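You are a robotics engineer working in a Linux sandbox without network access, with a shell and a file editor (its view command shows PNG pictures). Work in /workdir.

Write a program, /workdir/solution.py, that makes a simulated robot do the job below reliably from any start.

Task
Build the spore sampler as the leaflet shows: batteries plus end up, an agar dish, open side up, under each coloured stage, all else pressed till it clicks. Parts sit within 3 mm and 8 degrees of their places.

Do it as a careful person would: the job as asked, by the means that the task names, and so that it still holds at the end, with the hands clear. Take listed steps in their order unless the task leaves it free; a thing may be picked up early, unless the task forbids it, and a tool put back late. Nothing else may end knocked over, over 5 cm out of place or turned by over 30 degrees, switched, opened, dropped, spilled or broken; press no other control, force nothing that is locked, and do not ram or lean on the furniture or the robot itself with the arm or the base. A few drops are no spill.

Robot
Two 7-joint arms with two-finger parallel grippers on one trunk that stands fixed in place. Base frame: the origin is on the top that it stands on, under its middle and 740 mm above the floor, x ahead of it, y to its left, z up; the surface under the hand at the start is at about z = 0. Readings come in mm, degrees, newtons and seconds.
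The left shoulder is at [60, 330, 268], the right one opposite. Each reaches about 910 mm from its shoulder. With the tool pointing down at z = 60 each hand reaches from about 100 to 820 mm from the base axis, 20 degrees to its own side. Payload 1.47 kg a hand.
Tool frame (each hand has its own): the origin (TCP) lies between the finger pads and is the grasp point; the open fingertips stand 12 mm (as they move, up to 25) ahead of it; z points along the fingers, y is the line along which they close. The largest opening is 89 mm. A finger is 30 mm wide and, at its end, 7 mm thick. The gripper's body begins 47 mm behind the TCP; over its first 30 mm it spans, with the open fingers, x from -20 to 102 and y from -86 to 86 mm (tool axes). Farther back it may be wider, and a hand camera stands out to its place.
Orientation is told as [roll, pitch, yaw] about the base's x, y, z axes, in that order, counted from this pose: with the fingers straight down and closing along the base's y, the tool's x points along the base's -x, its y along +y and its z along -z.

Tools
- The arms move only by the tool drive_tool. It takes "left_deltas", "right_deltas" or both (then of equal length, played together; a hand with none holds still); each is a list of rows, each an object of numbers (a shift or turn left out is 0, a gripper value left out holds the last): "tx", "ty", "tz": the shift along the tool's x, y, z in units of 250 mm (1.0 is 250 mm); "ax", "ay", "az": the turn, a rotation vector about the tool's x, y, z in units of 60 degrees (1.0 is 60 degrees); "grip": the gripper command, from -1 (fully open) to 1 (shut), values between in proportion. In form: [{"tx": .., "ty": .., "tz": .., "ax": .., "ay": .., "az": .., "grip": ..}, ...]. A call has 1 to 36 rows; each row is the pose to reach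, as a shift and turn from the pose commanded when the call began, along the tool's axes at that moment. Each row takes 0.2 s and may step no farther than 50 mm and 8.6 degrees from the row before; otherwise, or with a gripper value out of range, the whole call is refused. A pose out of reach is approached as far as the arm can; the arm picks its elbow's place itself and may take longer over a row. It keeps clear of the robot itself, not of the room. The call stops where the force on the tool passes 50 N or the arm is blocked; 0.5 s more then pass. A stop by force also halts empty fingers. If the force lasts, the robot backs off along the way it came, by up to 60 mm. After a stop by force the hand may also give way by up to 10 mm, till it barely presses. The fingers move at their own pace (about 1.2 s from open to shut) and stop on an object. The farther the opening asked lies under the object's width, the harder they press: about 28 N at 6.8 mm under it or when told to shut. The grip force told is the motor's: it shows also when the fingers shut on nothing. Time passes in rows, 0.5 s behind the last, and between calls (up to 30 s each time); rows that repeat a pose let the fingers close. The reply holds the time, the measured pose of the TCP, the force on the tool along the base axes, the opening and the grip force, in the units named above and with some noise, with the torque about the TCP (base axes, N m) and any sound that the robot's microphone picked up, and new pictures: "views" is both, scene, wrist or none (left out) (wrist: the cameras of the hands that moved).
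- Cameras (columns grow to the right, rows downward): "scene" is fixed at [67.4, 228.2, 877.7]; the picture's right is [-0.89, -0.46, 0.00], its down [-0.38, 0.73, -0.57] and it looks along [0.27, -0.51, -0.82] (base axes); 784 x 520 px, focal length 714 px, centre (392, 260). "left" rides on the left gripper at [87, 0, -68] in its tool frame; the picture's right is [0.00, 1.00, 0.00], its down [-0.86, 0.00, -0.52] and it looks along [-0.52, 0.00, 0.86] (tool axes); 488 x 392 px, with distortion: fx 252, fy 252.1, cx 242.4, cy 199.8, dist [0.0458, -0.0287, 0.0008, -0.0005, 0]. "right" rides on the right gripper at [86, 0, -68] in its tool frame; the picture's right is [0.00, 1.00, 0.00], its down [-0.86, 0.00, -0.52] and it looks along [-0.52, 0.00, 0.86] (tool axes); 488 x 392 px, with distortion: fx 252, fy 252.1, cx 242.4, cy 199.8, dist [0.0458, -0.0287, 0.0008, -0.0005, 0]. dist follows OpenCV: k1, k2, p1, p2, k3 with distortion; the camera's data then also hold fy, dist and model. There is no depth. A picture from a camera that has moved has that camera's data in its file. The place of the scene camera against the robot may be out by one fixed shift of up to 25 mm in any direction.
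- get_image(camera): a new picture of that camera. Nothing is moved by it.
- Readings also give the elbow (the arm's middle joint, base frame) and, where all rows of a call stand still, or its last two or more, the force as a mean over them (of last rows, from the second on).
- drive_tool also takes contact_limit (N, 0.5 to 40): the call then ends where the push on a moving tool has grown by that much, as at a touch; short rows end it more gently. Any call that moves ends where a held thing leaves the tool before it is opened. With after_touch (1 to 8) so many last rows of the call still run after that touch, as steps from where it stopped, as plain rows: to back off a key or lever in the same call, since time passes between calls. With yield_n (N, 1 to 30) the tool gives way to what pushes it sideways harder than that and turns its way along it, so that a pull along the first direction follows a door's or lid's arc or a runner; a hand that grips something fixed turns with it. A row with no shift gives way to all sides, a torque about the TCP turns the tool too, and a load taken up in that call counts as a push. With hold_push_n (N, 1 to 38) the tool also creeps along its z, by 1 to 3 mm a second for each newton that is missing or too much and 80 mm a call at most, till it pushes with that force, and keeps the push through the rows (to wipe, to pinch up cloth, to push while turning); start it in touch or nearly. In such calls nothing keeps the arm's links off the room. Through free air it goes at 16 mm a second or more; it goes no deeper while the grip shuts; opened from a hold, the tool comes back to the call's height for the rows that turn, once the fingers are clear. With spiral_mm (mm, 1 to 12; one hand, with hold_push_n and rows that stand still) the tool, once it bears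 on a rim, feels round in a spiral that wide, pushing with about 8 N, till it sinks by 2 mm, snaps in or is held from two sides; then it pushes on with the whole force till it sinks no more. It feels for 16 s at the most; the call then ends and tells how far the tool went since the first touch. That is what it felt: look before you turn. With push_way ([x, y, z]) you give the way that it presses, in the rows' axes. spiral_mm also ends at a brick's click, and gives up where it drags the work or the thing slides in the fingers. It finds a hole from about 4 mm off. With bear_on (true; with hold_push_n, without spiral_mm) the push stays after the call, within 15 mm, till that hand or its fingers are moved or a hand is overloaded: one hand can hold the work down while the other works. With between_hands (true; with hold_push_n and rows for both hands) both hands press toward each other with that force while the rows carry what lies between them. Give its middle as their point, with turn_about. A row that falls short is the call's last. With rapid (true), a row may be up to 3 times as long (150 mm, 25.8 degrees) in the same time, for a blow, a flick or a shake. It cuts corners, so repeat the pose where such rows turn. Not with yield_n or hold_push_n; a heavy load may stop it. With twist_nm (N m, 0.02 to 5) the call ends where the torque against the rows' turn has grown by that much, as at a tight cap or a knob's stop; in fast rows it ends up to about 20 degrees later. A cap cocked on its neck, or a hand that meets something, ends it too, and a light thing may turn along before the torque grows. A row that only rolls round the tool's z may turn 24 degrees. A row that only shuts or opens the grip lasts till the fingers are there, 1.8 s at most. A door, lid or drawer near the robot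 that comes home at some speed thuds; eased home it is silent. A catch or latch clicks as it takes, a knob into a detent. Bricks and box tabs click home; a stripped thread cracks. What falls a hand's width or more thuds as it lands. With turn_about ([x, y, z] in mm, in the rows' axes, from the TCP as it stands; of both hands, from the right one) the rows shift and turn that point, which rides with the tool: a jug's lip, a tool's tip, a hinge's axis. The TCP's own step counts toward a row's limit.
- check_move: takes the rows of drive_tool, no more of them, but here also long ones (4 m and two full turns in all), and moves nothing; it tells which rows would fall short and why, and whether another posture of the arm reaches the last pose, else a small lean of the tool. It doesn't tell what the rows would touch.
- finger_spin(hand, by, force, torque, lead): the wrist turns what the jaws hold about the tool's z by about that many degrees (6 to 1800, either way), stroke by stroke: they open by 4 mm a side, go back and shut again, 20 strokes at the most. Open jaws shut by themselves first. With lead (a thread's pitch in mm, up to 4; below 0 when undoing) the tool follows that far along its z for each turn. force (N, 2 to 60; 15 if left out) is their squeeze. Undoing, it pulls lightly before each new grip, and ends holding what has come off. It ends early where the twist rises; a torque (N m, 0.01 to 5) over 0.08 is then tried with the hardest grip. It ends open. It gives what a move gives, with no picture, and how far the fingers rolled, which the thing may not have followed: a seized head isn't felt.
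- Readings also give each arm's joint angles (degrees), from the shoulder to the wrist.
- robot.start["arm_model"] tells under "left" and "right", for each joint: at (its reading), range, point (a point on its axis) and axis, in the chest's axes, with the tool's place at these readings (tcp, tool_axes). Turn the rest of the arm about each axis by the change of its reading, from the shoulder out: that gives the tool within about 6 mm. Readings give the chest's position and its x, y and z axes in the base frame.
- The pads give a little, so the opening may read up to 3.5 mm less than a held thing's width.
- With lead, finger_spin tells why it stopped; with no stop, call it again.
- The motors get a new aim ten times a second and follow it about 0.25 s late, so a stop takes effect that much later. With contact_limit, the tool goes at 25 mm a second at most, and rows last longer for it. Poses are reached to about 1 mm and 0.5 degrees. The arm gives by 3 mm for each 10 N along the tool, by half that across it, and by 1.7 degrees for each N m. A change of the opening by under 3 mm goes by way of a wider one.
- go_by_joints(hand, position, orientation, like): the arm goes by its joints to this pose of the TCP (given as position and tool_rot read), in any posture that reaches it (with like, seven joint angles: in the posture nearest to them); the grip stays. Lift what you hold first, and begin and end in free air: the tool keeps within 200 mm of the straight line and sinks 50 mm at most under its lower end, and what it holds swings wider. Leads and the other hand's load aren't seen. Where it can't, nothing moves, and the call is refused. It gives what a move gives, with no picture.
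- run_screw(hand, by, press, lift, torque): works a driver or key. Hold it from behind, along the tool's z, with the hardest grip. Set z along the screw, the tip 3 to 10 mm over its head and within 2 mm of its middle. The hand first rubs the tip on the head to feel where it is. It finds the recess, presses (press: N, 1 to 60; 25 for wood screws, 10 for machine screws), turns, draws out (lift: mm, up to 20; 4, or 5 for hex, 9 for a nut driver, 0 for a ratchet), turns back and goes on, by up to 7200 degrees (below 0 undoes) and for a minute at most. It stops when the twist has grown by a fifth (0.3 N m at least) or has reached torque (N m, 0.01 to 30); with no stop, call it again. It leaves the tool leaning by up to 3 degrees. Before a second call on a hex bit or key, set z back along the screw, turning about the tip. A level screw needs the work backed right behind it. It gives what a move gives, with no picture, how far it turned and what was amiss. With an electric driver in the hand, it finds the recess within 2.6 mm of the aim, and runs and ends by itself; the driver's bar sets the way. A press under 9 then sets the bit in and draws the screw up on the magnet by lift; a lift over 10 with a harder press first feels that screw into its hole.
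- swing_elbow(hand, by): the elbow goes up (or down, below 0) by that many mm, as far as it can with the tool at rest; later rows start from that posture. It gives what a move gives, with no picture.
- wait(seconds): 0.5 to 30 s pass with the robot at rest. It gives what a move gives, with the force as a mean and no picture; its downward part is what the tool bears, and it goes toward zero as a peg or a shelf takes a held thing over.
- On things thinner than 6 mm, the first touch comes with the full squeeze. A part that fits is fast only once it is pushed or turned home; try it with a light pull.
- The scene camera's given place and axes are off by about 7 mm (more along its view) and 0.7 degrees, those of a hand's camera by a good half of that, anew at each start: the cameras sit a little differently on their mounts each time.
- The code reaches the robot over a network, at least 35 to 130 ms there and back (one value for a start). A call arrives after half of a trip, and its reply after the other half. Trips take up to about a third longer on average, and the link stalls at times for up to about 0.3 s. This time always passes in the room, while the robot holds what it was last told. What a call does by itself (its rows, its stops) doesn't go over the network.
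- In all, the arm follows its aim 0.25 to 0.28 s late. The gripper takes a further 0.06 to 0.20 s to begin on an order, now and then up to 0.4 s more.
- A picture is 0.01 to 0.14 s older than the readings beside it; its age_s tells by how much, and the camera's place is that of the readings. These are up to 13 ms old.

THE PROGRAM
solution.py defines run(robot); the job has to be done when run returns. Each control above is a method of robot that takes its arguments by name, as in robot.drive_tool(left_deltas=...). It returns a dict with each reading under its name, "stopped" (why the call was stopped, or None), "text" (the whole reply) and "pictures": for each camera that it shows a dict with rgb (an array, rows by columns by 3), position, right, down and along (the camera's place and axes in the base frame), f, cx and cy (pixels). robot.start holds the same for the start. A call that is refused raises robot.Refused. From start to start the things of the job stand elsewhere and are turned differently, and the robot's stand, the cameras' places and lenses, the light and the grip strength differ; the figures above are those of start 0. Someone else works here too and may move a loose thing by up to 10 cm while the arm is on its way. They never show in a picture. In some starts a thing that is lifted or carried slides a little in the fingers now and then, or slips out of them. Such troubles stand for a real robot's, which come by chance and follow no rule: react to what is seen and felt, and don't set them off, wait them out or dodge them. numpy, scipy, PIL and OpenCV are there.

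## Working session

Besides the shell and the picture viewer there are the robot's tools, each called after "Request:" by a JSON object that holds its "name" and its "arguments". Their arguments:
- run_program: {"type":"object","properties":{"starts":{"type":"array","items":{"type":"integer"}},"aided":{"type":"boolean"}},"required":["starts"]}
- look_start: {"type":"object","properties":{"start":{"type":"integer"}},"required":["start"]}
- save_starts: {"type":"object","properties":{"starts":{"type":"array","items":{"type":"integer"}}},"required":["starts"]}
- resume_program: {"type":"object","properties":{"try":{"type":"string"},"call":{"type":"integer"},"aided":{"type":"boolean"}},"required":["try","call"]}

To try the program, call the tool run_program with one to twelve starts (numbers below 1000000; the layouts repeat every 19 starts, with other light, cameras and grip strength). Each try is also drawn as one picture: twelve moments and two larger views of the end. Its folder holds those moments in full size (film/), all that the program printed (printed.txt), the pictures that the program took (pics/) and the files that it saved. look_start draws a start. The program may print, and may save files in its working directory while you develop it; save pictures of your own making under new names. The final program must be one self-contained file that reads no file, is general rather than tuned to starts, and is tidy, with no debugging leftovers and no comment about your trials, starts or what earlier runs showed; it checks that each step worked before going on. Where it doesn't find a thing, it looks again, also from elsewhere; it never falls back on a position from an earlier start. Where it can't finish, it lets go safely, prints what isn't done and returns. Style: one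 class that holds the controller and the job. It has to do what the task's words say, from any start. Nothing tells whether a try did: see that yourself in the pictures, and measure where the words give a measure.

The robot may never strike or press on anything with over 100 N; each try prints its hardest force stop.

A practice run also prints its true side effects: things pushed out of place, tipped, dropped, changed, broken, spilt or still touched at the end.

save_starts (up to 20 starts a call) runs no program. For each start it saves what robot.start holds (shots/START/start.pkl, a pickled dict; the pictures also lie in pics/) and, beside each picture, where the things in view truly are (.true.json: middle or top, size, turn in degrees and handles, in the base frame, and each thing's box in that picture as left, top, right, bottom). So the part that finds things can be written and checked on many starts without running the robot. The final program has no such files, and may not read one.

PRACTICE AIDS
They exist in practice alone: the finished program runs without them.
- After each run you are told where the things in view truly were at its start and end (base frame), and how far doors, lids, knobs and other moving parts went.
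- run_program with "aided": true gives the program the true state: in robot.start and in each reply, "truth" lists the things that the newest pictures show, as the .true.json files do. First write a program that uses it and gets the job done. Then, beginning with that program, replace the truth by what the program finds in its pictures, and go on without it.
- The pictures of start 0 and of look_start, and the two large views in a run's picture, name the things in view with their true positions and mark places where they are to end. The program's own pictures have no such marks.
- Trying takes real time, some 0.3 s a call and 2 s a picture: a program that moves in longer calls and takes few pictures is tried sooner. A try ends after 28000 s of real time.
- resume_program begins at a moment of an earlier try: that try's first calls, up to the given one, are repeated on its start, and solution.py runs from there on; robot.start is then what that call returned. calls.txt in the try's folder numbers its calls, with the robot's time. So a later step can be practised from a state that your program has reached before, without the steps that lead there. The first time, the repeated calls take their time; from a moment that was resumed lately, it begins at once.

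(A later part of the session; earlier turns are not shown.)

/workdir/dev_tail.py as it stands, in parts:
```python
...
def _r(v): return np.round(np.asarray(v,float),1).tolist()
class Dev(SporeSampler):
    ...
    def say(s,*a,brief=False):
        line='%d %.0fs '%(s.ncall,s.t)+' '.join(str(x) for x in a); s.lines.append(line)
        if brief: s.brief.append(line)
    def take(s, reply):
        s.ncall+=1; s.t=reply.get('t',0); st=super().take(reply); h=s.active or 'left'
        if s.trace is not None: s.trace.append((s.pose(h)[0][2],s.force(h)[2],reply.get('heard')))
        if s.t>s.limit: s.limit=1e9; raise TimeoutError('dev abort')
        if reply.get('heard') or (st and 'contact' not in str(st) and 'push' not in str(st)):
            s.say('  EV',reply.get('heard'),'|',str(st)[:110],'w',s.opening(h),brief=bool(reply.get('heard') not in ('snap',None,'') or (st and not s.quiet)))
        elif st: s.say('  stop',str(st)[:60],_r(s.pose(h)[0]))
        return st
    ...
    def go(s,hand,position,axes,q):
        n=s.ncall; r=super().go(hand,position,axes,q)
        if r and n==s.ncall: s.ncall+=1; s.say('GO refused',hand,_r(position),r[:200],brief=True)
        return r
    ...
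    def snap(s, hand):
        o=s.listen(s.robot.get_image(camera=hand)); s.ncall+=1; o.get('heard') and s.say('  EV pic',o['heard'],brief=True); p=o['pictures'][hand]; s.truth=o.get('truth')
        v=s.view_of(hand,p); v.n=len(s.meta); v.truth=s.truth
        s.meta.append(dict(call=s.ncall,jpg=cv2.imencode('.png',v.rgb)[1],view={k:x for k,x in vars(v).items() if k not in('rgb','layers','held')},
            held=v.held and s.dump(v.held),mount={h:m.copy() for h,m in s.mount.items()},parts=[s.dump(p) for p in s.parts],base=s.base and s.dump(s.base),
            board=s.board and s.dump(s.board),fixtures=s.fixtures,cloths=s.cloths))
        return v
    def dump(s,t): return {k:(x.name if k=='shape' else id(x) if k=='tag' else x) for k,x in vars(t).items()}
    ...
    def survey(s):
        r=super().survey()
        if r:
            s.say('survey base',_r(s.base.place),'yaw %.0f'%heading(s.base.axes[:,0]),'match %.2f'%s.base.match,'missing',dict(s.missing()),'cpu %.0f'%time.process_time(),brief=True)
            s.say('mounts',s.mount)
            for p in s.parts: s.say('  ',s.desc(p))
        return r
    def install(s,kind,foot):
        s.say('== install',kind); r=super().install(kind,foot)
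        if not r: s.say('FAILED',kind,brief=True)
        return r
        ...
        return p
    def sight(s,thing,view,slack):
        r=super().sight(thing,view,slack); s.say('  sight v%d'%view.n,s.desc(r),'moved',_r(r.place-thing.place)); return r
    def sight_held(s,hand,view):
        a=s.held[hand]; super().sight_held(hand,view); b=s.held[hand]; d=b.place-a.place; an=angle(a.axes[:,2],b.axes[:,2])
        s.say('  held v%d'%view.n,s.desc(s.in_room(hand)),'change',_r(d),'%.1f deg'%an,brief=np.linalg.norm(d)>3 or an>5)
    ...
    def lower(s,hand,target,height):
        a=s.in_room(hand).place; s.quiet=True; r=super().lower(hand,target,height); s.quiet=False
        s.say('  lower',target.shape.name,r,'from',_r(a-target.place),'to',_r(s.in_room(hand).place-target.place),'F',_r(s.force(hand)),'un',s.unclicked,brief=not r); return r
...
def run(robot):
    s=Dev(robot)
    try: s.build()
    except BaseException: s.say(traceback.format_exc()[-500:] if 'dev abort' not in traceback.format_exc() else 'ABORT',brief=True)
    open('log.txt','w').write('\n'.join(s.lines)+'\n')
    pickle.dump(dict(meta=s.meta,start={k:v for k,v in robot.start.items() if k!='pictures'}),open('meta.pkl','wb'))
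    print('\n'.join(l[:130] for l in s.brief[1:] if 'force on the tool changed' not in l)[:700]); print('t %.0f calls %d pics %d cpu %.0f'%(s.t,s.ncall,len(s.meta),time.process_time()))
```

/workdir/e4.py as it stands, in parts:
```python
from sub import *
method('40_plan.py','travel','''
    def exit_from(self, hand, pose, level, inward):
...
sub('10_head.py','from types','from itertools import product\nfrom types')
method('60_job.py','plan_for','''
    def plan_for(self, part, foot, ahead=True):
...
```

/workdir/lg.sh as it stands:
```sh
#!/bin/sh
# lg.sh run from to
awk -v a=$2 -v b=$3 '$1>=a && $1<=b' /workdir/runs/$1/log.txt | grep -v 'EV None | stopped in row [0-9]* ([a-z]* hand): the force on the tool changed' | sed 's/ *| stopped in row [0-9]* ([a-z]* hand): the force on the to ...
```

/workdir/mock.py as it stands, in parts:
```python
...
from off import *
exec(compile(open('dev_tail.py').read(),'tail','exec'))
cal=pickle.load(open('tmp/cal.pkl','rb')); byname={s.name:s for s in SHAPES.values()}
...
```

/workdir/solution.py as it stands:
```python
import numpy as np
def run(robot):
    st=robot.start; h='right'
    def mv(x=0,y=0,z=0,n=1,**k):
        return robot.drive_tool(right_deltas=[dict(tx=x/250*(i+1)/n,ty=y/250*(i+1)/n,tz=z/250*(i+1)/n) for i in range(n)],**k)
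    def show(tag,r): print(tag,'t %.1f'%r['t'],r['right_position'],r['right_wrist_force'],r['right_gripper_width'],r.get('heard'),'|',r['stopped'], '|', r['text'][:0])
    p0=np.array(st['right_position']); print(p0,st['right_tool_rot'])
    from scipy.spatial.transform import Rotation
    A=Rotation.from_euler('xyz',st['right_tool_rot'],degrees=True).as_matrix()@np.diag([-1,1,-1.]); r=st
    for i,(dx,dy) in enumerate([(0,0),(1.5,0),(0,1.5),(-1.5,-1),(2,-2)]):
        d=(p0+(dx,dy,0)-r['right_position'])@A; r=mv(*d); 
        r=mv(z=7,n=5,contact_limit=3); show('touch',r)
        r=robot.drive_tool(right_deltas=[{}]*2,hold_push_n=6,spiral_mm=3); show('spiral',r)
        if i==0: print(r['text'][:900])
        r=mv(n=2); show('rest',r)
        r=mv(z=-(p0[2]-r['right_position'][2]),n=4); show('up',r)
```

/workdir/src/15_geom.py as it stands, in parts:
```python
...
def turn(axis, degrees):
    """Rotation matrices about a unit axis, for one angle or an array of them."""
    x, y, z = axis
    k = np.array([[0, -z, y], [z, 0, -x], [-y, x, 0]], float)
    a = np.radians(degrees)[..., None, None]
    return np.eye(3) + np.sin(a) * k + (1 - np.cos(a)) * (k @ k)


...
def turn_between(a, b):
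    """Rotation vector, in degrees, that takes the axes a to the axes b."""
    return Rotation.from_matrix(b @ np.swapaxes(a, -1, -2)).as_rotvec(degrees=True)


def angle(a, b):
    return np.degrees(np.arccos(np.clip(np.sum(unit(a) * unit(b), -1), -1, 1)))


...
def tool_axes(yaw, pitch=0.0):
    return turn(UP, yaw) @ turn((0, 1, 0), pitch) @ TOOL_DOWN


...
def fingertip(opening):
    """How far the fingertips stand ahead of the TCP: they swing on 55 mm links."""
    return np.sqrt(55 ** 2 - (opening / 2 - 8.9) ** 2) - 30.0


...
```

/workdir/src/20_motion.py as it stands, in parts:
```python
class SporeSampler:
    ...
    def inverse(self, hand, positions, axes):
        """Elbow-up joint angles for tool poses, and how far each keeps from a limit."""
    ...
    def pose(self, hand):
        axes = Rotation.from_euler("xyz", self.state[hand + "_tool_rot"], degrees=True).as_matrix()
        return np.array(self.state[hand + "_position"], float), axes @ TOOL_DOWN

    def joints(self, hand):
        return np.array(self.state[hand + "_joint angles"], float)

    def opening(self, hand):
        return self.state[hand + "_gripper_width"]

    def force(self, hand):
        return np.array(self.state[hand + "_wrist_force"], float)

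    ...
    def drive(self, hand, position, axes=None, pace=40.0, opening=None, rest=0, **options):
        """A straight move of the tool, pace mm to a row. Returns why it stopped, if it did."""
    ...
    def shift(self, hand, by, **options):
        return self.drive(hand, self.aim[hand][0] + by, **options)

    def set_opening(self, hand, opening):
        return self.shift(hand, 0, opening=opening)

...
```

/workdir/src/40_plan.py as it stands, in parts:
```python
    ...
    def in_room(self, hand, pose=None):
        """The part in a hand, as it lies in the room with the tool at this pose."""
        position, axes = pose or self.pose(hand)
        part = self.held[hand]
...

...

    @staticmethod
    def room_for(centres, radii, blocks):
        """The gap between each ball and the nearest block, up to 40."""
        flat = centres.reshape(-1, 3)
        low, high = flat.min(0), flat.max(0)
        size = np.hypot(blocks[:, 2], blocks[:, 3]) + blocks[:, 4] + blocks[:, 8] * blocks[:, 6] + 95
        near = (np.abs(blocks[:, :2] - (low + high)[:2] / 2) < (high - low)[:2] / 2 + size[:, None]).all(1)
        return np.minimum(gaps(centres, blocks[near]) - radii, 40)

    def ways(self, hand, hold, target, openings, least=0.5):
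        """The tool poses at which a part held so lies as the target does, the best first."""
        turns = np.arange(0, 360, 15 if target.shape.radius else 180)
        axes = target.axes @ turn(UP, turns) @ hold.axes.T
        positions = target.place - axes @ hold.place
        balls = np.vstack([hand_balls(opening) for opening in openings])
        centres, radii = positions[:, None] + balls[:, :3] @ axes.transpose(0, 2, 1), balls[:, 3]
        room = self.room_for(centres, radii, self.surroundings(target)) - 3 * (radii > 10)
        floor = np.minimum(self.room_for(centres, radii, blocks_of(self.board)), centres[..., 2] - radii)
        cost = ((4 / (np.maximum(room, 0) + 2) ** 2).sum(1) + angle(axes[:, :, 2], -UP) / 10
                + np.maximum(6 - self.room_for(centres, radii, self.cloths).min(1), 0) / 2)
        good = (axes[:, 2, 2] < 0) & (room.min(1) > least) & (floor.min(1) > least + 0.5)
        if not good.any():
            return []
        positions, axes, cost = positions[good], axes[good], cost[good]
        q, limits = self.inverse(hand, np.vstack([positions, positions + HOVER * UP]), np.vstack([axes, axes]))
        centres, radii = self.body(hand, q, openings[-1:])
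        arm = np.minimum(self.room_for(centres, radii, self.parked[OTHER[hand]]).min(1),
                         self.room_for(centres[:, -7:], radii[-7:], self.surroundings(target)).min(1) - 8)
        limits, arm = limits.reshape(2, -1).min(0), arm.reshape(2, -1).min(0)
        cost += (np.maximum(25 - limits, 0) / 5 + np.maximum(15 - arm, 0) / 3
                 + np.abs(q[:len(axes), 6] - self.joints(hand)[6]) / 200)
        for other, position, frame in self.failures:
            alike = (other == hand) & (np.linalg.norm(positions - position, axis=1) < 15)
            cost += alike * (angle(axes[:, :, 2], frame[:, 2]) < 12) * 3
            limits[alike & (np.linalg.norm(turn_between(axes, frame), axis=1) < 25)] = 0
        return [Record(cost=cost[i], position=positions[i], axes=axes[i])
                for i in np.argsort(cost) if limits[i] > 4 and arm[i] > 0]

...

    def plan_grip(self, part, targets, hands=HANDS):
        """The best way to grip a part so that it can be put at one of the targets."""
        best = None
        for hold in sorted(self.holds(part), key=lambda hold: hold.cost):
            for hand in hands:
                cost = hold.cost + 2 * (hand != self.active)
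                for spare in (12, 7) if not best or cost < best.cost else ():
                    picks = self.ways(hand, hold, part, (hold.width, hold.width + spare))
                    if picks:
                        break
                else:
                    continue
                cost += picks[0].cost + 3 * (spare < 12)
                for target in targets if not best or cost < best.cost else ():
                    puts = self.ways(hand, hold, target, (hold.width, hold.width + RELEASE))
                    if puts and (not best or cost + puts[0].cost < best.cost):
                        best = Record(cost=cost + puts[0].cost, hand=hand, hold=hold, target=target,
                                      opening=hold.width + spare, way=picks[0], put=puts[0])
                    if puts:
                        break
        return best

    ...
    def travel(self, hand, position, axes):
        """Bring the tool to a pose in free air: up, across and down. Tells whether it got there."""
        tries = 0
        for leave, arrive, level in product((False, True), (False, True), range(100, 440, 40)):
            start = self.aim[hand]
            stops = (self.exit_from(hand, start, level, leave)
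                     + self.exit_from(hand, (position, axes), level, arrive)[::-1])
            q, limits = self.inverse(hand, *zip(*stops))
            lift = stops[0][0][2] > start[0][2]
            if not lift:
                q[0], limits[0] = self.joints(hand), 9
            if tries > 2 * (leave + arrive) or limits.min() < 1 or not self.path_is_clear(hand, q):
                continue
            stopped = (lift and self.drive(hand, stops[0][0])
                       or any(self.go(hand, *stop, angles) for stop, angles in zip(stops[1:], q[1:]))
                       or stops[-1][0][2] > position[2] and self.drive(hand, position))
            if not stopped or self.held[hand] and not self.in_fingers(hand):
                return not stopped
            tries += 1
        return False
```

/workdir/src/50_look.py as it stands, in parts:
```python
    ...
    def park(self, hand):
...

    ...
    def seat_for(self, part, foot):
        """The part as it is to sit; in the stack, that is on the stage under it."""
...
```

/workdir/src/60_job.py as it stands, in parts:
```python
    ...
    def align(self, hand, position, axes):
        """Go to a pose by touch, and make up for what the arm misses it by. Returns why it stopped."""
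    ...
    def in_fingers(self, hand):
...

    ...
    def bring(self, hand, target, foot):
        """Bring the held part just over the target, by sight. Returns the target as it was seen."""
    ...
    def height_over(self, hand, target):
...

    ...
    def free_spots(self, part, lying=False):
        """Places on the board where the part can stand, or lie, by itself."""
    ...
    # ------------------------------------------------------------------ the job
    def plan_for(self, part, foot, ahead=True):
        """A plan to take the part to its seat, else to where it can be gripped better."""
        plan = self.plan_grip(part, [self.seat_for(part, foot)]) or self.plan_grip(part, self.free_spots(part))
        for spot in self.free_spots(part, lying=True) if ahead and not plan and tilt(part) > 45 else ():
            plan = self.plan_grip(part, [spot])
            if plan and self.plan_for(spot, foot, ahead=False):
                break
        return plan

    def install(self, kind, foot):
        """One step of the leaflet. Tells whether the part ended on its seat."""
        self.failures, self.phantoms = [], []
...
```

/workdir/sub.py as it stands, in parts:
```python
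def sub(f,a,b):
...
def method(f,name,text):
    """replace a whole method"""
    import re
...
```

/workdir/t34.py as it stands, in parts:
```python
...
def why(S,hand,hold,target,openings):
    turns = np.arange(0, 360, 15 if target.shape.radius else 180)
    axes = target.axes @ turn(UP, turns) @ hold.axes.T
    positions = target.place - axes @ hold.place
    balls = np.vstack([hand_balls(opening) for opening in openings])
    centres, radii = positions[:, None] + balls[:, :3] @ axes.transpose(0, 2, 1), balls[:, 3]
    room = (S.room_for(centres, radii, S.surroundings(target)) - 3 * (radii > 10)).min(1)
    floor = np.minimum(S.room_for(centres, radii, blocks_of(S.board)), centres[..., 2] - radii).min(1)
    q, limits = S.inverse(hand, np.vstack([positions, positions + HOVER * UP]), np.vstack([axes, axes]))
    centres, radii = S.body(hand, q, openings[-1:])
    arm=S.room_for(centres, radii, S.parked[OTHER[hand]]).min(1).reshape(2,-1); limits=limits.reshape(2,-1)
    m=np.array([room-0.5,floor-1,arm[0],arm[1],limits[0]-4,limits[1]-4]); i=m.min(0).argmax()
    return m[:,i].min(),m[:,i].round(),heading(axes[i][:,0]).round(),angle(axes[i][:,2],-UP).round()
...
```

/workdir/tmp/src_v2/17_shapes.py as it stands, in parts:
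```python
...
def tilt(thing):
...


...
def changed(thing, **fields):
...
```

```bash
cd /workdir && cat > e5.py <<'E'
from sub import *
method('40_plan.py','holds','''
    @staticmethod
    def holds(part):
        """The ways to have a part between the fingers, in the tool's axes."""
        shape = part.shape
        leans = [(0, 0), *[(sign * lean, aside) for lean, aside in LEANS for sign in (1, -1)]]
        for (rank, (width, low, high)), (lean, aside) in product(enumerate(shape.grips), leans):
            tool = tool_axes(0 if rank else 90, lean)
            sine, cosine = np.abs(tool[2, ::2])
            depth = 4 * sine ** 4
            lowest = low + (15 - aside) * sine + depth * cosine
            touch = np.array([-aside * np.sign(tool[2, 0]), 0, fingertip(width) - depth])
            for level in np.arange(lowest, high - 3.99, 2.5)[:2 if 3 < tilt(part) < 45 else 1]:
                cost = 4 * rank + abs(lean) / 10 + max(0, 8 + level - high) + level - lowest
                yield changed(part, place=touch - tool.T @ (level * UP), axes=tool.T, width=width, cost=cost)
                if tilt(part) > 100 and width > 1.9 * shape.radius:
                    axes = tool.T @ turn((1, 0, 0), 180)
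                    yield changed(part, place=touch - axes @ ((high - level) * UP), axes=axes,
                                  width=width, cost=cost)
        if shape.height > 3 * shape.radius > 0 and abs(tilt(part) - 90) < 30:
            for aside, axes in product((0, -9, 9), turn((1, 0, 0), np.array([-90, 90]))):
                place = (aside, 0, fingertip(shape.height) - 5) - axes[:, 2] * shape.height / 2
                yield changed(part, place=place, axes=axes, width=shape.height, cost=12 + abs(aside) / 5)

    def grips(self, part):
        """The ways that either hand can take the part where it lies, the best first."""
        grips = []
        for hold, hand in product(self.holds(part), HANDS):
            for spare in 12, 7:
                for way in self.ways(hand, hold, part, (hold.width, hold.width + spare))[:1]:
                    cost = hold.cost + way.cost + 2 * (hand != self.active) + 3 * (spare < 12)
                    grips.append(Record(cost=cost, hand=hand, hold=hold, opening=hold.width + spare, way=way))
                if grips and grips[-1].hold is hold and grips[-1].hand == hand:
                    break
        return sorted(grips, key=lambda grip: grip.cost)
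''')
method('40_plan.py','plan_grip','''
    def plan_move(self, grips, targets):
        """The best of these grips with which the part can be put at one of the targets."""
        best = None
        for grip in grips:
            width = grip.hold.width
            for target in targets if not best or grip.cost < best.cost else ():
                puts = self.ways(grip.hand, grip.hold, target, (width, width + RELEASE))
                if puts and (not best or grip.cost + puts[0].cost < best.cost):
                    best = changed(grip, cost=grip.cost + puts[0].cost, target=target)
                if puts:
                    break
        return best
''')
method('60_job.py','plan_for','''
    def plan_for(self, part, foot, ahead=True):
        """A plan to take the part to its seat, else to where it can be gripped better."""
        grips = self.grips(part)
        plan = self.plan_move(grips, [self.seat_for(part, foot)]) or self.plan_move(grips, self.free_spots(part))
        for spot in self.free_spots(part, lying=True) if ahead and not plan and tilt(part) > 45 else ():
            plan = self.plan_move(grips, [spot])
            if plan and self.plan_for(spot, foot, ahead=False):
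                break
        return plan
''')
sub('40_plan.py','''(floor.min(1) > least + 0.5)''','''(floor > least)''')
sub('40_plan.py','''centres[..., 2] - radii)
        cost = ((4 / (np.maximum(room, 0) + 2) ** 2).sum(1) + angle(axes[:, :, 2], -UP) / 10
''','''centres[..., 2] - radii).min(1)
        cost = ((4 / (np.maximum(room, 0) + 2) ** 2).sum(1) + angle(axes[:, :, 2], -UP) / 10 + 2 * (floor < 1.2)
''')
sub('40_plan.py','''np.maximum(15 - arm, 0) / 3''','''np.maximum(12 - arm, 0) ** 2 / 25''')
sub('40_plan.py','''limits[i] > 4 and arm[i] > 0]''','''limits[i] > 1 and arm[i] > -3]''')
sub('40_plan.py','''limits.min() < 1 or''','''limits.min() < 0 or''')
s=open('dev_tail.py').read()
a=s.index('    def plan_grip'); b=s.index('    def sight(')
s=s[:a]+'''    def plan_for(s,part,foot,ahead=True):
        t=time.process_time(); p=super().plan_for(part,foot,ahead)
        if ahead: s.say('plan',part.shape.name,_r(part.place),'tilt %.0f'%tilt(part),p and '%s cost %.1f lean %.0f/%.0f w %.0f open %.0f seat %s'%(p.hand,p.cost,angle(p.hold.axes[:,2],-UP),angle(p.way.axes[:,2],-UP),p.hold.width,p.opening,p.target.seated),'cpu %.1f'%(time.process_time()-t),brief=not p or not p.target.seated)
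        return p
'''+s[b:]
open('dev_tail.py','w').write(s)
E
python3 e5.py; ./build.sh; (timeout 500 python3 mock.py 0 1 2 13 > tmp/m1.txt 2>&1 & timeout 500 python3 mock.py 4 5 15 > tmp/m2.txt 2>&1; wait); cat tmp/m1.txt tmp/m2.txt | cut -c1-170 | grep -v views | awk '!s[$3 $4 $5 $6 $7]++'
```

```text
1547 solution.py
L 0 The spore sampler is built.
t 635 calls 351 pics 93 cpu 57
t 655 calls 358 pics 99 cpu 57
t 616 calls 354 pics 94 cpu 44
40 177s plan battery [175.1, 51.1, 12.9] tilt 91 left cost 17.0 lean 88/15 w 26 open 38 seat False cpu 9.9
63 236s plan battery [267.7, -200.4, 21.9] tilt 90 left cost 18.9 lean 45/45 w 26 open 38 seat False cpu 4.9
t 778 calls 413 pics 111 cpu 62
51 187s plan battery [190.0, -297.5, 11.8] tilt 89 right cost 35.8 lean 45/44 w 26 open 33 seat False cpu 3.1
t 642 calls 370 pics 96 cpu 52
50 184s plan battery [546.8, -298.4, 12.1] tilt 90 right cost 16.7 lean 90/0 w 50 open 62 seat False cpu 8.7
76 244s plan battery [477.5, -300.4, 21.9] tilt 90 right cost 22.2 lean 60/30 w 26 open 38 seat False cpu 4.9
t 773 calls 412 pics 115 cpu 74
236 443s travel False left [-40.0, 760.0, 380.0] -> [261.1, -370.8, 123.0] cpu 1.3
t 635 calls 354 pics 97 cpu 54
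```

```bash
cd /workdir && cat > exp3_tail.py <<'E'

class Exp(Dev):
    def put(s,hand,target,foot=None):
        target=s.bring(hand,target,foot); p0,a0=s.aim[hand]; s.quiet=True
        for i,off in enumerate([(0,0),(1.5,0),(0,1.5),(-1.5,0),(0,-1.5),(2,-2),(-2,2),(0,0)]):
            s.align(hand,p0+target.axes@np.r_[off,0],a0); s.unclicked=1
            r=s.lower(hand,target,2.5); rel=lambda: _r((s.in_room(hand).place-target.place)@target.axes)
            s.say('off',off,r,rel(),brief=True)
            if not r:
                t=s.t; st=s.shift(hand,0,rest=1,hold_push_n=(4,8)[i%2],spiral_mm=3)
                s.say('  spiral',(4,8)[i%2],'%.0fs'%(s.t-t),rel(),_r(s.force(hand)),s.state.get('heard'),str(st)[30:80],brief=True)
                s.shift(hand,0,rest=2); s.say('    rest',rel(),_r(s.force(hand)),s.state.get('heard'))
            s.shift(hand,(11-s.height_over(hand,target))*UP,pace=2)
            if not s.in_fingers(hand): break
            s.sight_held(hand,s.snap(hand))
        raise TimeoutError('dev abort')
    def build(s):
        s.survey(); s.install(*STEPS[2])
def run(robot):
    s=Exp(robot)
    try: s.build()
    except BaseException: s.say(traceback.format_exc()[-600:] if 'dev abort' not in traceback.format_exc() else 'ABORT',brief=True)
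    open('log.txt','w').write('\n'.join(s.lines)+'\n')
    pickle.dump(dict(meta=s.meta,start={k:v for k,v in robot.start.items() if k!='pictures'}),open('meta.pkl','wb'))
E
cat src/*.py dev_tail.py exp3_tail.py > solution.py
```

```text
(no output)
```

Request:
{"name": "run_program", "arguments": {"starts": [38,40,47], "aided": true}}

```text
start 38: the program ran to its end; ended at 430 s after 253 calls; force stops 0; side effects: sp lid is still touched; picture: runs/017_start38/film.png
truly, at the start (base frame, mm): sampler base middle [415.0, -246.0, 35.0], turned 105.0 degrees; agar dish middle [304.0, -667.0, 8.0], turned -94.0 degrees; agar dish middle [277.0, -560.0, 17.0], turned -68.0 degrees; agar dish middle [271.0, -448.0, 17.0], turned 136.0 degrees; agar dish middle [134.0, -471.0, 8.0], turned 177.0 degrees; agar dish middle [421.0, -553.0, 17.0], turned 146.0 degrees; sampler battery middle [422.0, -484.0, 34.0], turned 113.0 degrees; sampler battery middle [201.0, -633.0, 25.0], turned 164.0 degrees; purple jet stage middle [207.0, -122.0, 23.0], turned 20.0 degrees; blue jet stage middle [563.0, 0.0, 14.0], turned -13.0 degrees; green jet stage middle [483.0, -85.0, 23.0], turned -90.0 degrees; yellow jet stage middle [378.0, 5.0, 23.0], turned -90.0 degrees; red jet stage middle [294.0, -77.0, 23.0], turned 59.0 degrees; inlet cone middle [276.0, -213.0, 29.0], turned -127.0 degrees; dust cap middle [446.0, -415.0, 17.0], turned 3.0 degrees; flow meter middle [205.0, -41.0, 47.0], turned -154.0 degrees
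truly, at the end (base frame, mm): sampler base middle [415.0, -246.0, 35.0], turned 105.0 degrees; agar dish middle [304.0, -667.0, 8.0], turned -94.0 degrees; agar dish middle [277.0, -560.0, 17.0], turned -69.0 degrees; agar dish middle [271.0, -448.0, 17.0], turned 136.0 degrees; agar dish middle [134.0, -471.0, 8.0], turned 177.0 degrees; agar dish middle [421.0, -553.0, 17.0], turned 146.0 degrees; sampler battery middle [422.0, -484.0, 34.0], turned 113.0 degrees; sampler battery middle [201.0, -633.0, 25.0], turned 164.0 degrees; purple jet stage middle [207.0, -122.0, 23.0], turned 20.0 degrees; blue jet stage middle [563.0, 0.0, 14.0], turned -13.0 degrees; green jet stage middle [483.0, -85.0, 23.0], turned -90.0 degrees; yellow jet stage middle [378.0, 5.0, 23.0], turned -90.0 degrees; red jet stage middle [294.0, -77.0, 23.0], turned 59.0 degrees; inlet cone middle [276.0, -213.0, 29.0], turned -127.0 degrees; dust cap middle [446.0, -415.0, 17.0], turned 3.0 degrees; battery cover middle [400.0, -191.0, 80.0], turned -75.0 degrees

start 40: the program ran to its end; ended at 270 s after 172 calls; force stops 0; side effects: sp lid is still touched; picture: runs/017_start40/film.png
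truly, at the start (base frame, mm): sampler base middle [393.0, -80.0, 35.0], turned -90.0 degrees; agar dish middle [493.0, -213.0, 17.0], turned -157.0 degrees; agar dish middle [494.0, -305.0, 17.0], turned 31.0 degrees; agar dish middle [157.0, -78.0, 8.0], turned -65.0 degrees; agar dish middle [302.0, -75.0, 17.0], turned 19.0 degrees; agar dish middle [127.0, -252.0, 8.0], turned -121.0 degrees; sampler battery middle [334.0, -339.0, 34.0], turned 29.0 degrees; sampler battery middle [418.0, -253.0, 34.0], turned -40.0 degrees; purple jet stage middle [364.0, 116.0, 23.0], turned 136.0 degrees; blue jet stage middle [468.0, 205.0, 23.0], turned -90.0 degrees; green jet stage middle [483.0, 115.0, 23.0], turned -90.0 degrees; yellow jet stage middle [253.0, -8.0, 23.0], turned 178.0 degrees; red jet stage middle [212.0, 194.0, 23.0], turned -116.0 degrees; inlet cone middle [177.0, 110.0, 27.0], turned -84.0 degrees; dust cap middle [479.0, -34.0, 17.0], turned -66.0 degrees; flow meter middle [475.0, -112.0, 47.0], turned -107.0 degrees
truly, at the end (base frame, mm): sampler base middle [393.0, -80.0, 35.0], turned -90.0 degrees; agar dish middle [493.0, -213.0, 17.0], turned -157.0 degrees; agar dish middle [494.0, -305.0, 17.0], turned 31.0 degrees; agar dish middle [157.0, -78.0, 8.0], turned -65.0 degrees; agar dish middle [302.0, -75.0, 17.0], turned 19.0 degrees; agar dish middle [127.0, -252.0, 8.0], turned -121.0 degrees; sampler battery middle [334.0, -339.0, 34.0], turned 29.0 degrees; sampler battery middle [418.0, -253.0, 34.0], turned -40.0 degrees; purple jet stage middle [364.0, 116.0, 23.0], turned 136.0 degrees; blue jet stage middle [468.0, 205.0, 23.0], turned -90.0 degrees; yellow jet stage middle [253.0, -8.0, 23.0], turned 178.0 degrees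; red jet stage middle [212.0, 194.0, 23.0], turned -116.0 degrees; inlet cone middle [177.0, 110.0, 27.0], turned -84.0 degrees; dust cap middle [479.0, -34.0, 17.0], turned -66.0 degrees; flow meter middle [475.0, -112.0, 47.0], turned -107.0 degrees; battery cover middle [394.0, -147.0, 78.0], turned -90.0 degrees

start 47: the program ran to its end; ended at 354 s after 190 calls; force stops 0; side effects: sp lid is still touched; picture: runs/017_start47/film.png
truly, at the start (base frame, mm): sampler base middle [365.0, -103.0, 35.0], turned 88.0 degrees; agar dish middle [301.0, -247.0, 17.0], turned 31.0 degrees; agar dish middle [471.0, -104.0, 17.0], turned 161.0 degrees; agar dish middle [235.0, -232.0, 17.0], turned 105.0 degrees; agar dish middle [451.0, -316.0, 17.0], turned 95.0 degrees; agar dish middle [148.0, -247.0, 8.0], turned -127.0 degrees; sampler battery middle [398.0, -266.0, 34.0], turned -70.0 degrees; sampler battery middle [104.0, -111.0, 25.0], turned -163.0 degrees; purple jet stage middle [470.0, 8.0, 23.0], turned 107.0 degrees; blue jet stage middle [468.0, 205.0, 23.0], turned -90.0 degrees; green jet stage middle [176.0, 140.0, 20.0], turned 174.0 degrees; yellow jet stage middle [388.0, 195.0, 23.0], turned -73.0 degrees; red jet stage middle [303.0, 155.0, 23.0], turned -90.0 degrees; inlet cone middle [316.0, 62.0, 29.0], turned -10.0 degrees; dust cap middle [219.0, -93.0, 17.0], turned -3.0 degrees; flow meter middle [454.0, 84.0, 47.0], turned 147.0 degrees
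truly, at the end (base frame, mm): sampler base middle [367.0, -99.0, 35.0], turned 88.0 degrees; agar dish middle [303.0, -243.0, 17.0], turned 31.0 degrees; agar dish middle [473.0, -101.0, 17.0], turned 161.0 degrees; agar dish middle [237.0, -228.0, 17.0], turned 105.0 degrees; agar dish middle [453.0, -313.0, 17.0], turned 95.0 degrees; agar dish middle [148.0, -247.0, 8.0], turned -127.0 degrees; sampler battery middle [400.0, -263.0, 34.0], turned -70.0 degrees; sampler battery middle [104.0, -111.0, 25.0], turned -163.0 degrees; purple jet stage middle [472.0, 11.0, 23.0], turned 107.0 degrees; blue jet stage middle [470.0, 208.0, 23.0], turned -90.0 degrees; green jet stage middle [177.0, 142.0, 20.0], turned 176.0 degrees; red jet stage middle [305.0, 159.0, 23.0], turned -90.0 degrees; inlet cone middle [318.0, 65.0, 29.0], turned -10.0 degrees; dust cap middle [221.0, -89.0, 17.0], turned -3.0 degrees; flow meter middle [456.0, 87.0, 47.0], turned 147.0 degrees; battery cover middle [369.0, -33.0, 77.0], turned 88.0 degrees
```

```bash
cd /workdir; for s in 38 40 47; do echo == $s; grep -E "plan|off|spiral|rest|EV (snap|pop)|travel|GO|grip" runs/017_start$s/log.txt | grep -v "EV None" | sed 's/, / /g; s/| stopped.*//' | cut -c1-150; done
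```

```text
== 38
70 158s plan battery cover [172.3 -387.6 6.3] tilt 9 right cost 24.6 lean 45/39 w 43 open 55 seat False cpu 3.9
86 183s plan battery cover [172.7 -388.0 8.4] tilt 9 None cpu 4.1
94 200s plan battery cover [172.4 -387.9 8.3] tilt 8 right cost 26.6 lean 45/40 w 43 open 55 seat False cpu 4.1
110 224s plan battery cover [172.5 -388.1 8.0] tilt 9 None cpu 4.2
118 242s plan battery cover [172.3 -387.9 8.1] tilt 8 right cost 27.2 lean 30/25 w 77 open 89 seat True cpu 3.9
127 260s   grip True w 76.7 at [175.2 -394.0 33.7]
143 282s off (0 0) False [0.9 -0.3 5.2]
144 288s   spiral 4 6s [-9.3 0.2 5.9] [-0.1 0.0 -0.5] None  it sank and bears again or is held from two side
145 289s     rest [-9.0 0.3 5.9] [0.2 -0.3 0.1] None
160 304s off (1.5 0) True [1.7 -0.7 4.4]
173 318s off (0 1.5) False [-0.2 0.1 5.9]
174 327s   spiral 4 9s [-11.3 -0.2 5.6] [-0.7 -0.2 1.5] None  it sank and bears again or is held from two side
175 328s     rest [-11.0 -0.3 5.6] [0.7 0.5 0.8] None
189 342s off (-1.5 0) False [-0.5 -1.9 5.5]
190 346s   spiral 8 4s [-8.6 -0.7 5.4] [-0.1 -1.9 1.7] None  it sank and bears again or is held from two side
191 348s     rest [-8.2 -1.1 5.4] [-0.1 -0.4 1.3] None
206 363s off (0 -1.5) False [0.3 -2.0 5.2]
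207 370s   spiral 4 8s [-11.4 -0.2 5.6] [-0.5 -0.2 0.5] None  it sank and bears again or is held from two side
208 372s     rest [-11.2 -0.2 5.6] [0.4 -1.4 0.2] None
220 384s off (2 -2) True [2.2 -1.7 4.4]
235 400s off (-2 2) False [-5.0 2.4 6.7]
236 408s   spiral 4 8s [-14.6 1.9 5.6] [0.0 -1.2 0.5] None  it sank and bears again or is held from two side
237 409s     rest [-14.2 1.8 5.6] [0.2 -0.2 -0.1] None
249 422s off (0 0) False [0.8 -0.2 5.4]
250 427s   spiral 8 6s [-10.0 -0.5 5.2] [0.1 -0.1 0.2] None  it sank and bears again or is held from two side
251 428s     rest [-9.5 -0.7 5.3] [0.2 0.1 0.1] None
== 40
61 112s plan battery cover [332.1 -258.3 9.0] tilt 0 left cost 5.6 lean 0/0 w 43 open 55 seat True cpu 1.8
70 152s   grip True w 42.9 at [333.2 -258.7 37.2]
92 176s off (0 0) False [-0.8 -1.3 4.7]
93 180s   EV snap 
93 180s   spiral 4 4s [-0.5 0.5 -0.5] [-0.1 -1.2 1.1] snap it sank and bears again or is held from two sides
94 181s     rest [-0.5 0.5 -0.5] [-0.1 -0.5 0.0] None
95 183s   EV pop | None w 42.9
108 196s off (1.5 0) True [1.0 -0.2 4.3]
116 205s off (0 1.5) True [-1.8 0.9 4.3]
129 218s off (-1.5 0) True [-3.0 -1.3 4.4]
136 226s off (0 -1.5) True [-1.8 -2.5 4.3]
149 240s off (2 -2) False [0.7 -2.5 4.5]
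150 246s   EV snap 
150 246s   spiral 8 6s [-0.9 0.8 -0.4] [0.1 -0.4 0.6] snap it sank and bears again or is held from two sides
151 247s     rest [-0.9 0.8 -0.3] [0.2 0.1 0.9] None
152 249s   EV pop | None w 42.9
162 260s off (-2 2) True [-2.3 1.1 4.4]
170 269s off (0 0) True [-1.6 -0.9 4.4]
== 47
60 117s plan battery cover [260.2 -145.7 9.0] tilt 0 left cost 8.6 lean 0/0 w 43 open 55 seat True cpu 2.0
68 157s   grip True w 43.4 at [260.8 -146.2 41.0]
90 182s off (0 0) False [-1.3 0.8 5.2]
91 190s   EV snap 
91 190s   spiral 4 8s [0.7 0.1 0.3] [0.0 -0.3 0.5] snap it sank and bears again or is held from two sides
92 191s     rest [0.7 0.1 0.3] [-0.2 -0.2 0.8] None
93 193s   EV pop | None w 43.0
100 200s off (1.5 0) True [0.6 -0.7 2.3]
113 215s off (0 1.5) False [-1.0 0.5 5.1]
114 220s   EV snap 
114 220s   spiral 4 5s [0.2 -0.0 0.3] [-1.9 -2.0 1.8] snap it sank and bears again or is held from two sides
115 222s     rest [0.2 -0.0 0.3] [-0.4 -2.1 1.0] None
116 224s   EV pop | None w 43.0
127 236s off (-1.5 0) False [-2.6 -0.3 5.3]
128 251s   spiral 8 15s [-0.1 2.1 2.8] [-1.9 0.8 1.0] None it sank and bears again or is held from two sides
129 253s     rest [-0.1 1.8 2.8] [-0.7 0.6 0.3] None
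143 269s off (0 -1.5) False [-1.1 -2.7 5.1]
144 273s   EV snap 
144 273s   spiral 4 4s [0.7 -1.0 0.0] [-1.2 -0.2 0.7] snap it sank and bears again or is held from two sides
145 274s     rest [0.7 -1.0 0.0] [-0.1 0.1 0.5] None
146 276s   EV pop | None w 43.0
158 290s off (2 -2) False [0.2 -3.2 5.2]
159 294s   EV snap 
159 294s   spiral 8 4s [0.7 -0.6 0.0] [0.3 -0.3 0.2] snap it sank and bears again or is held from two sides
160 295s     rest [0.7 -0.6 0.0] [0.4 -0.1 0.4] None
161 297s   EV pop | None w 43.0
171 308s off (-2 2) False [-3.2 1.3 4.7]
172 325s   spiral 4 17s [0.3 5.5 4.8] [-0.7 0.8 3.7] None 
173 326s     rest [0.2 5.5 4.8] [-0.9 -0.2 3.7] None
186 340s off (0 0) False [1.8 1.2 4.9]
187 351s   EV snap 
187 351s   spiral 8 10s [4.3 -2.7 -0.2] [-0.3 0.2 1.5] snap it sank and bears again or is held from two sides
188 352s     rest [4.3 -2.7 -0.2] [0.5 -0.4 0.5] None
189 354s   EV pop | None w 43.0
```

```bash
cd /workdir; ./lg.sh 017_start38 70 127 | cut -c1-150; grep -h "lower.*True" runs/014_*/log.txt | sed 's/.*lower //; s/ True.* to \[/ /; s/\] F.*//; s/,//g' | awk '{k=$1; if($2=="cover")k="cover"; a[k]=a[k] " " $NF} END{for(k in a) print k, a[k]}'
```

```text
70 158s found [25 28] battery cover [172.3 -387.6 6.3] tilt 8.5 like 0.69 match 0.78 cpu 3
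70 158s seek done {}
70 158s plan battery cover [172.3 -387.6 6.3] tilt 9 right cost 24.6 lean 45/39 w 43 open 55 seat False cpu 3.9
73 168s sight v29 battery cover [171.9 -387.6 6.3] tilt 8.5 like 0.64 match 0.93 moved [-0.3 -0.0 0.0]
75 169s sight v30 battery cover [172.4 -387.5 6.3] tilt 8.5 like 0.65 match 0.80 moved [0.5 0.1 0.0]
78 172s seek [170.9 -387.6 16.8] {'cover': 1}
86 183s found [31 34] battery cover [172.7 -388.0 8.4] tilt 9.3 like 0.75 match 0.87 cpu 3
86 183s seek done {}
86 183s plan battery cover [172.7 -388.0 8.4] tilt 9 None cpu 4.1
86 183s seek [171.0 -387.9 18.9] {'cover': 1}
94 200s found [35 38] battery cover [172.4 -387.9 8.3] tilt 8.5 like 0.75 match 0.88 cpu 3
94 200s seek done {}
94 200s plan battery cover [172.4 -387.9 8.3] tilt 8 right cost 26.6 lean 45/40 w 43 open 55 seat False cpu 4.1
97 209s sight v39 battery cover [171.8 -387.9 8.3] tilt 8.5 like 0.65 match 0.96 moved [-0.6 0.1 0.0]
99 210s sight v40 battery cover [172.0 -387.9 8.3] tilt 8.5 like 0.65 match 0.96 moved [0.2 -0.0 -0.0]
102 213s seek [170.4 -387.9 18.7] {'cover': 1}
110 224s found [41 44] battery cover [172.5 -388.1 8.0] tilt 8.8 like 0.75 match 0.84 cpu 3
110 224s seek done {}
110 224s plan battery cover [172.5 -388.1 8.0] tilt 9 None cpu 4.2
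110 224s seek [170.9 -387.9 18.5] {'cover': 1}
118 242s found [45 48] battery cover [172.3 -387.9 8.1] tilt 8.1 like 0.74 match 0.86 cpu 3
118 242s seek done {}
118 242s plan battery cover [172.3 -387.9 8.1] tilt 8 right cost 27.2 lean 30/25 w 77 open 89 seat True cpu 3.9
121 254s sight v49 battery cover [172.8 -388.7 8.1] tilt 8.1 like 0.67 match 0.44 moved [0.5 -0.7 -0.0]
123 255s sight v50 battery cover [173.5 -388.2 8.1] tilt 8.1 like 0.49 match 0.37 moved [0.7 0.5 -0.0]
127 260s grip True w 76.7 at [175.2 -394.0 33.7]
agar  0.3 0.1 0.6 0.1 1.1 0.2 0.8 0.5 1.8 0.7 0.3 -0.2 0.2 -0.0 0.0 0.6 -0.2 0.0 1.2 0.3 0.6 1.1 0.8 0.0 0.2 -0.1 0.4 0.3 -0.5 0.9 -0.8 -0.1 0.5 0.3 0.4 0.6 0.8 -0.2 0.8 0.9 -0.0 0.9 0.7 0.8 0.8
battery  1.3 1.1 0.1 1.4 -0.3 -0.6 0.1 -0.6 0.2 0.4 -0.6 0.4 1.1 0.8 1.3 -0.3 -0.3 -0.7 0.2 -0.2 -0.0 0.5 0.8 0.1 0.2
purple  2.3 3.4 2.6 2.5 2.7 2.7 2.8 2.3 4.3 4.1
red  2.2 2.7 2.6 2.8 2.2
inlet  3.0 2.7 3.6 2.3 2.5
yellow  2.3 2.4 3.0 2.2 2.7 3.0 2.0 1.9 3.2
flow  2.1 3.3 2.1 2.5
dust  1.9 2.9 2.0 3.1
cover  1.3 0.2 2.7 2.1 2.1 2.6 2.3 4.4 2.5 4.4 2.9 2.9 2.7
green  2.4 2.3 2.4 3.1 3.7 3.2 3.0 2.3 2.6 2.9
blue  1.4 1.8 2.6 2.4 3.3 2.4 2.1 3.1 2.2 2.7
```

```bash
cd /workdir && cat > exp2_tail.py <<'E'

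import re
class Exp(Dev):
    def rows(s,hand,ps,As):
        start,frame=s.aim[hand]
        return [dict(zip(("tx","ty","tz","ax","ay","az"),np.r_[(p-start)@frame/250,turn_between(frame,a)@frame/60].tolist())) for p,a in zip(ps,As)]
    def gg(s,hand,p,a):
        p=np.array(p,float); q,l=s.inverse(hand,p,a); r=s.go(hand,p,a,q[0]); return r
    def build(s):
        s.data=[]; rng=np.random.default_rng(int(abs(s.pose('left')[0][1])*10))
        for h in HANDS: s.drive(h,np.r_[s.pose(h)[0][:2],360])
        for h in HANDS: s.park(h)
        col='right'; c=np.array([60,-330.,0])
        for hand in ('right','left'):
            s.use(hand)
            for roll in (-120,-60,0,60,120):
                bear=0 if hand=='right' else -50
                a0=tool_axes(bear+180+roll); s.gg(hand,(380,-330 if hand=='right' else -100,220),a0)
                for w in (35,55,88):
                    s.set_opening(hand,w)
                    for i in range(14 if hand=='right' else 8):
                        phi=rng.uniform(-70,70) if hand=='right' else rng.uniform(-10,70); d=turn(UP,phi)[:,0]; z=rng.choice([25,35,60,110])
                        lean=rng.uniform(15,65); ld=turn(UP,phi+rng.uniform(-50,50))[:,0]
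                        a=turn(np.cross(UP,ld),lean)@turn(UP,rng.uniform(-30,30))@a0
                        ps=[c+d*250+z*UP,c+d*60+z*UP]
                        t=s.robot.check_move(**{hand+'_deltas':s.rows(hand,ps,[a,a])})['text']
                        s.data.append((hand,ps,a,s.opening(hand),s.joints(OTHER[hand]),t))
def run(robot):
    s=Exp(robot)
    try: s.build()
    except BaseException: s.say(traceback.format_exc()[-900:],brief=True)
    pickle.dump(s.data,open('data.pkl','wb'))
    open('log.txt','w').write('\n'.join(s.lines)+'\n'); print(s.brief[-1:])
E
cat src/*.py dev_tail.py exp2_tail.py > solution.py
```

```text
(no output)
```

Request:
{"name": "run_program", "arguments": {"starts": [4], "aided": true}}

```text
start 4: the program ran to its end; ended at 114 s after 381 calls; force stops 0; side effects: none; picture: runs/018_start4/film.png
truly, at the start (base frame, mm): sampler base middle [393.0, 20.0, 35.0], turned -90.0 degrees; agar dish middle [543.0, -246.0, 12.0], turned -145.0 degrees; agar dish middle [370.0, -273.0, 17.0], turned 179.0 degrees; agar dish middle [373.0, -118.0, 17.0], turned -4.0 degrees; agar dish middle [225.0, -41.0, 17.0], turned -163.0 degrees; agar dish middle [302.0, -18.0, 17.0], turned 169.0 degrees; sampler battery middle [217.0, -194.0, 34.0], turned -13.0 degrees; sampler battery middle [189.0, -322.0, 13.0], turned 179.0 degrees; purple jet stage middle [385.0, 193.0, 23.0], turned -135.0 degrees; blue jet stage middle [468.0, 305.0, 23.0], turned -90.0 degrees; green jet stage middle [483.0, 215.0, 23.0], turned -90.0 degrees; yellow jet stage middle [378.0, 305.0, 23.0], turned -90.0 degrees; red jet stage middle [143.0, 153.0, 14.0], turned 98.0 degrees; inlet cone middle [242.0, 84.0, 29.0],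 turned -14.0 degrees; dust cap middle [248.0, -103.0, 17.0], turned -92.0 degrees; flow meter middle [325.0, -246.0, 47.0], turned 57.0 degrees
truly, at the end (base frame, mm): sampler base middle [393.0, 20.0, 35.0], turned -90.0 degrees; agar dish middle [543.0, -246.0, 12.0], turned -145.0 degrees; agar dish middle [370.0, -273.0, 17.0], turned 179.0 degrees; agar dish middle [373.0, -118.0, 17.0], turned -4.0 degrees; agar dish middle [225.0, -41.0, 17.0], turned -163.0 degrees; agar dish middle [302.0, -18.0, 17.0], turned 169.0 degrees; sampler battery middle [217.0, -194.0, 34.0], turned -13.0 degrees; sampler battery middle [189.0, -322.0, 13.0], turned 179.0 degrees; purple jet stage middle [385.0, 193.0, 23.0], turned -135.0 degrees; blue jet stage middle [468.0, 305.0, 23.0], turned -90.0 degrees; green jet stage middle [483.0, 215.0, 23.0], turned -90.0 degrees; yellow jet stage middle [378.0, 305.0, 23.0], turned -90.0 degrees; red jet stage middle [143.0, 153.0, 14.0], turned 98.0 degrees; inlet cone middle [242.0, 84.0, 29.0], turned -14.0 degrees; dust cap middle [248.0, -103.0, 17.0], turned -92.0 degrees; flow meter middle [325.0, -246.0, 47.0], turned 57.0 degrees
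[]
```

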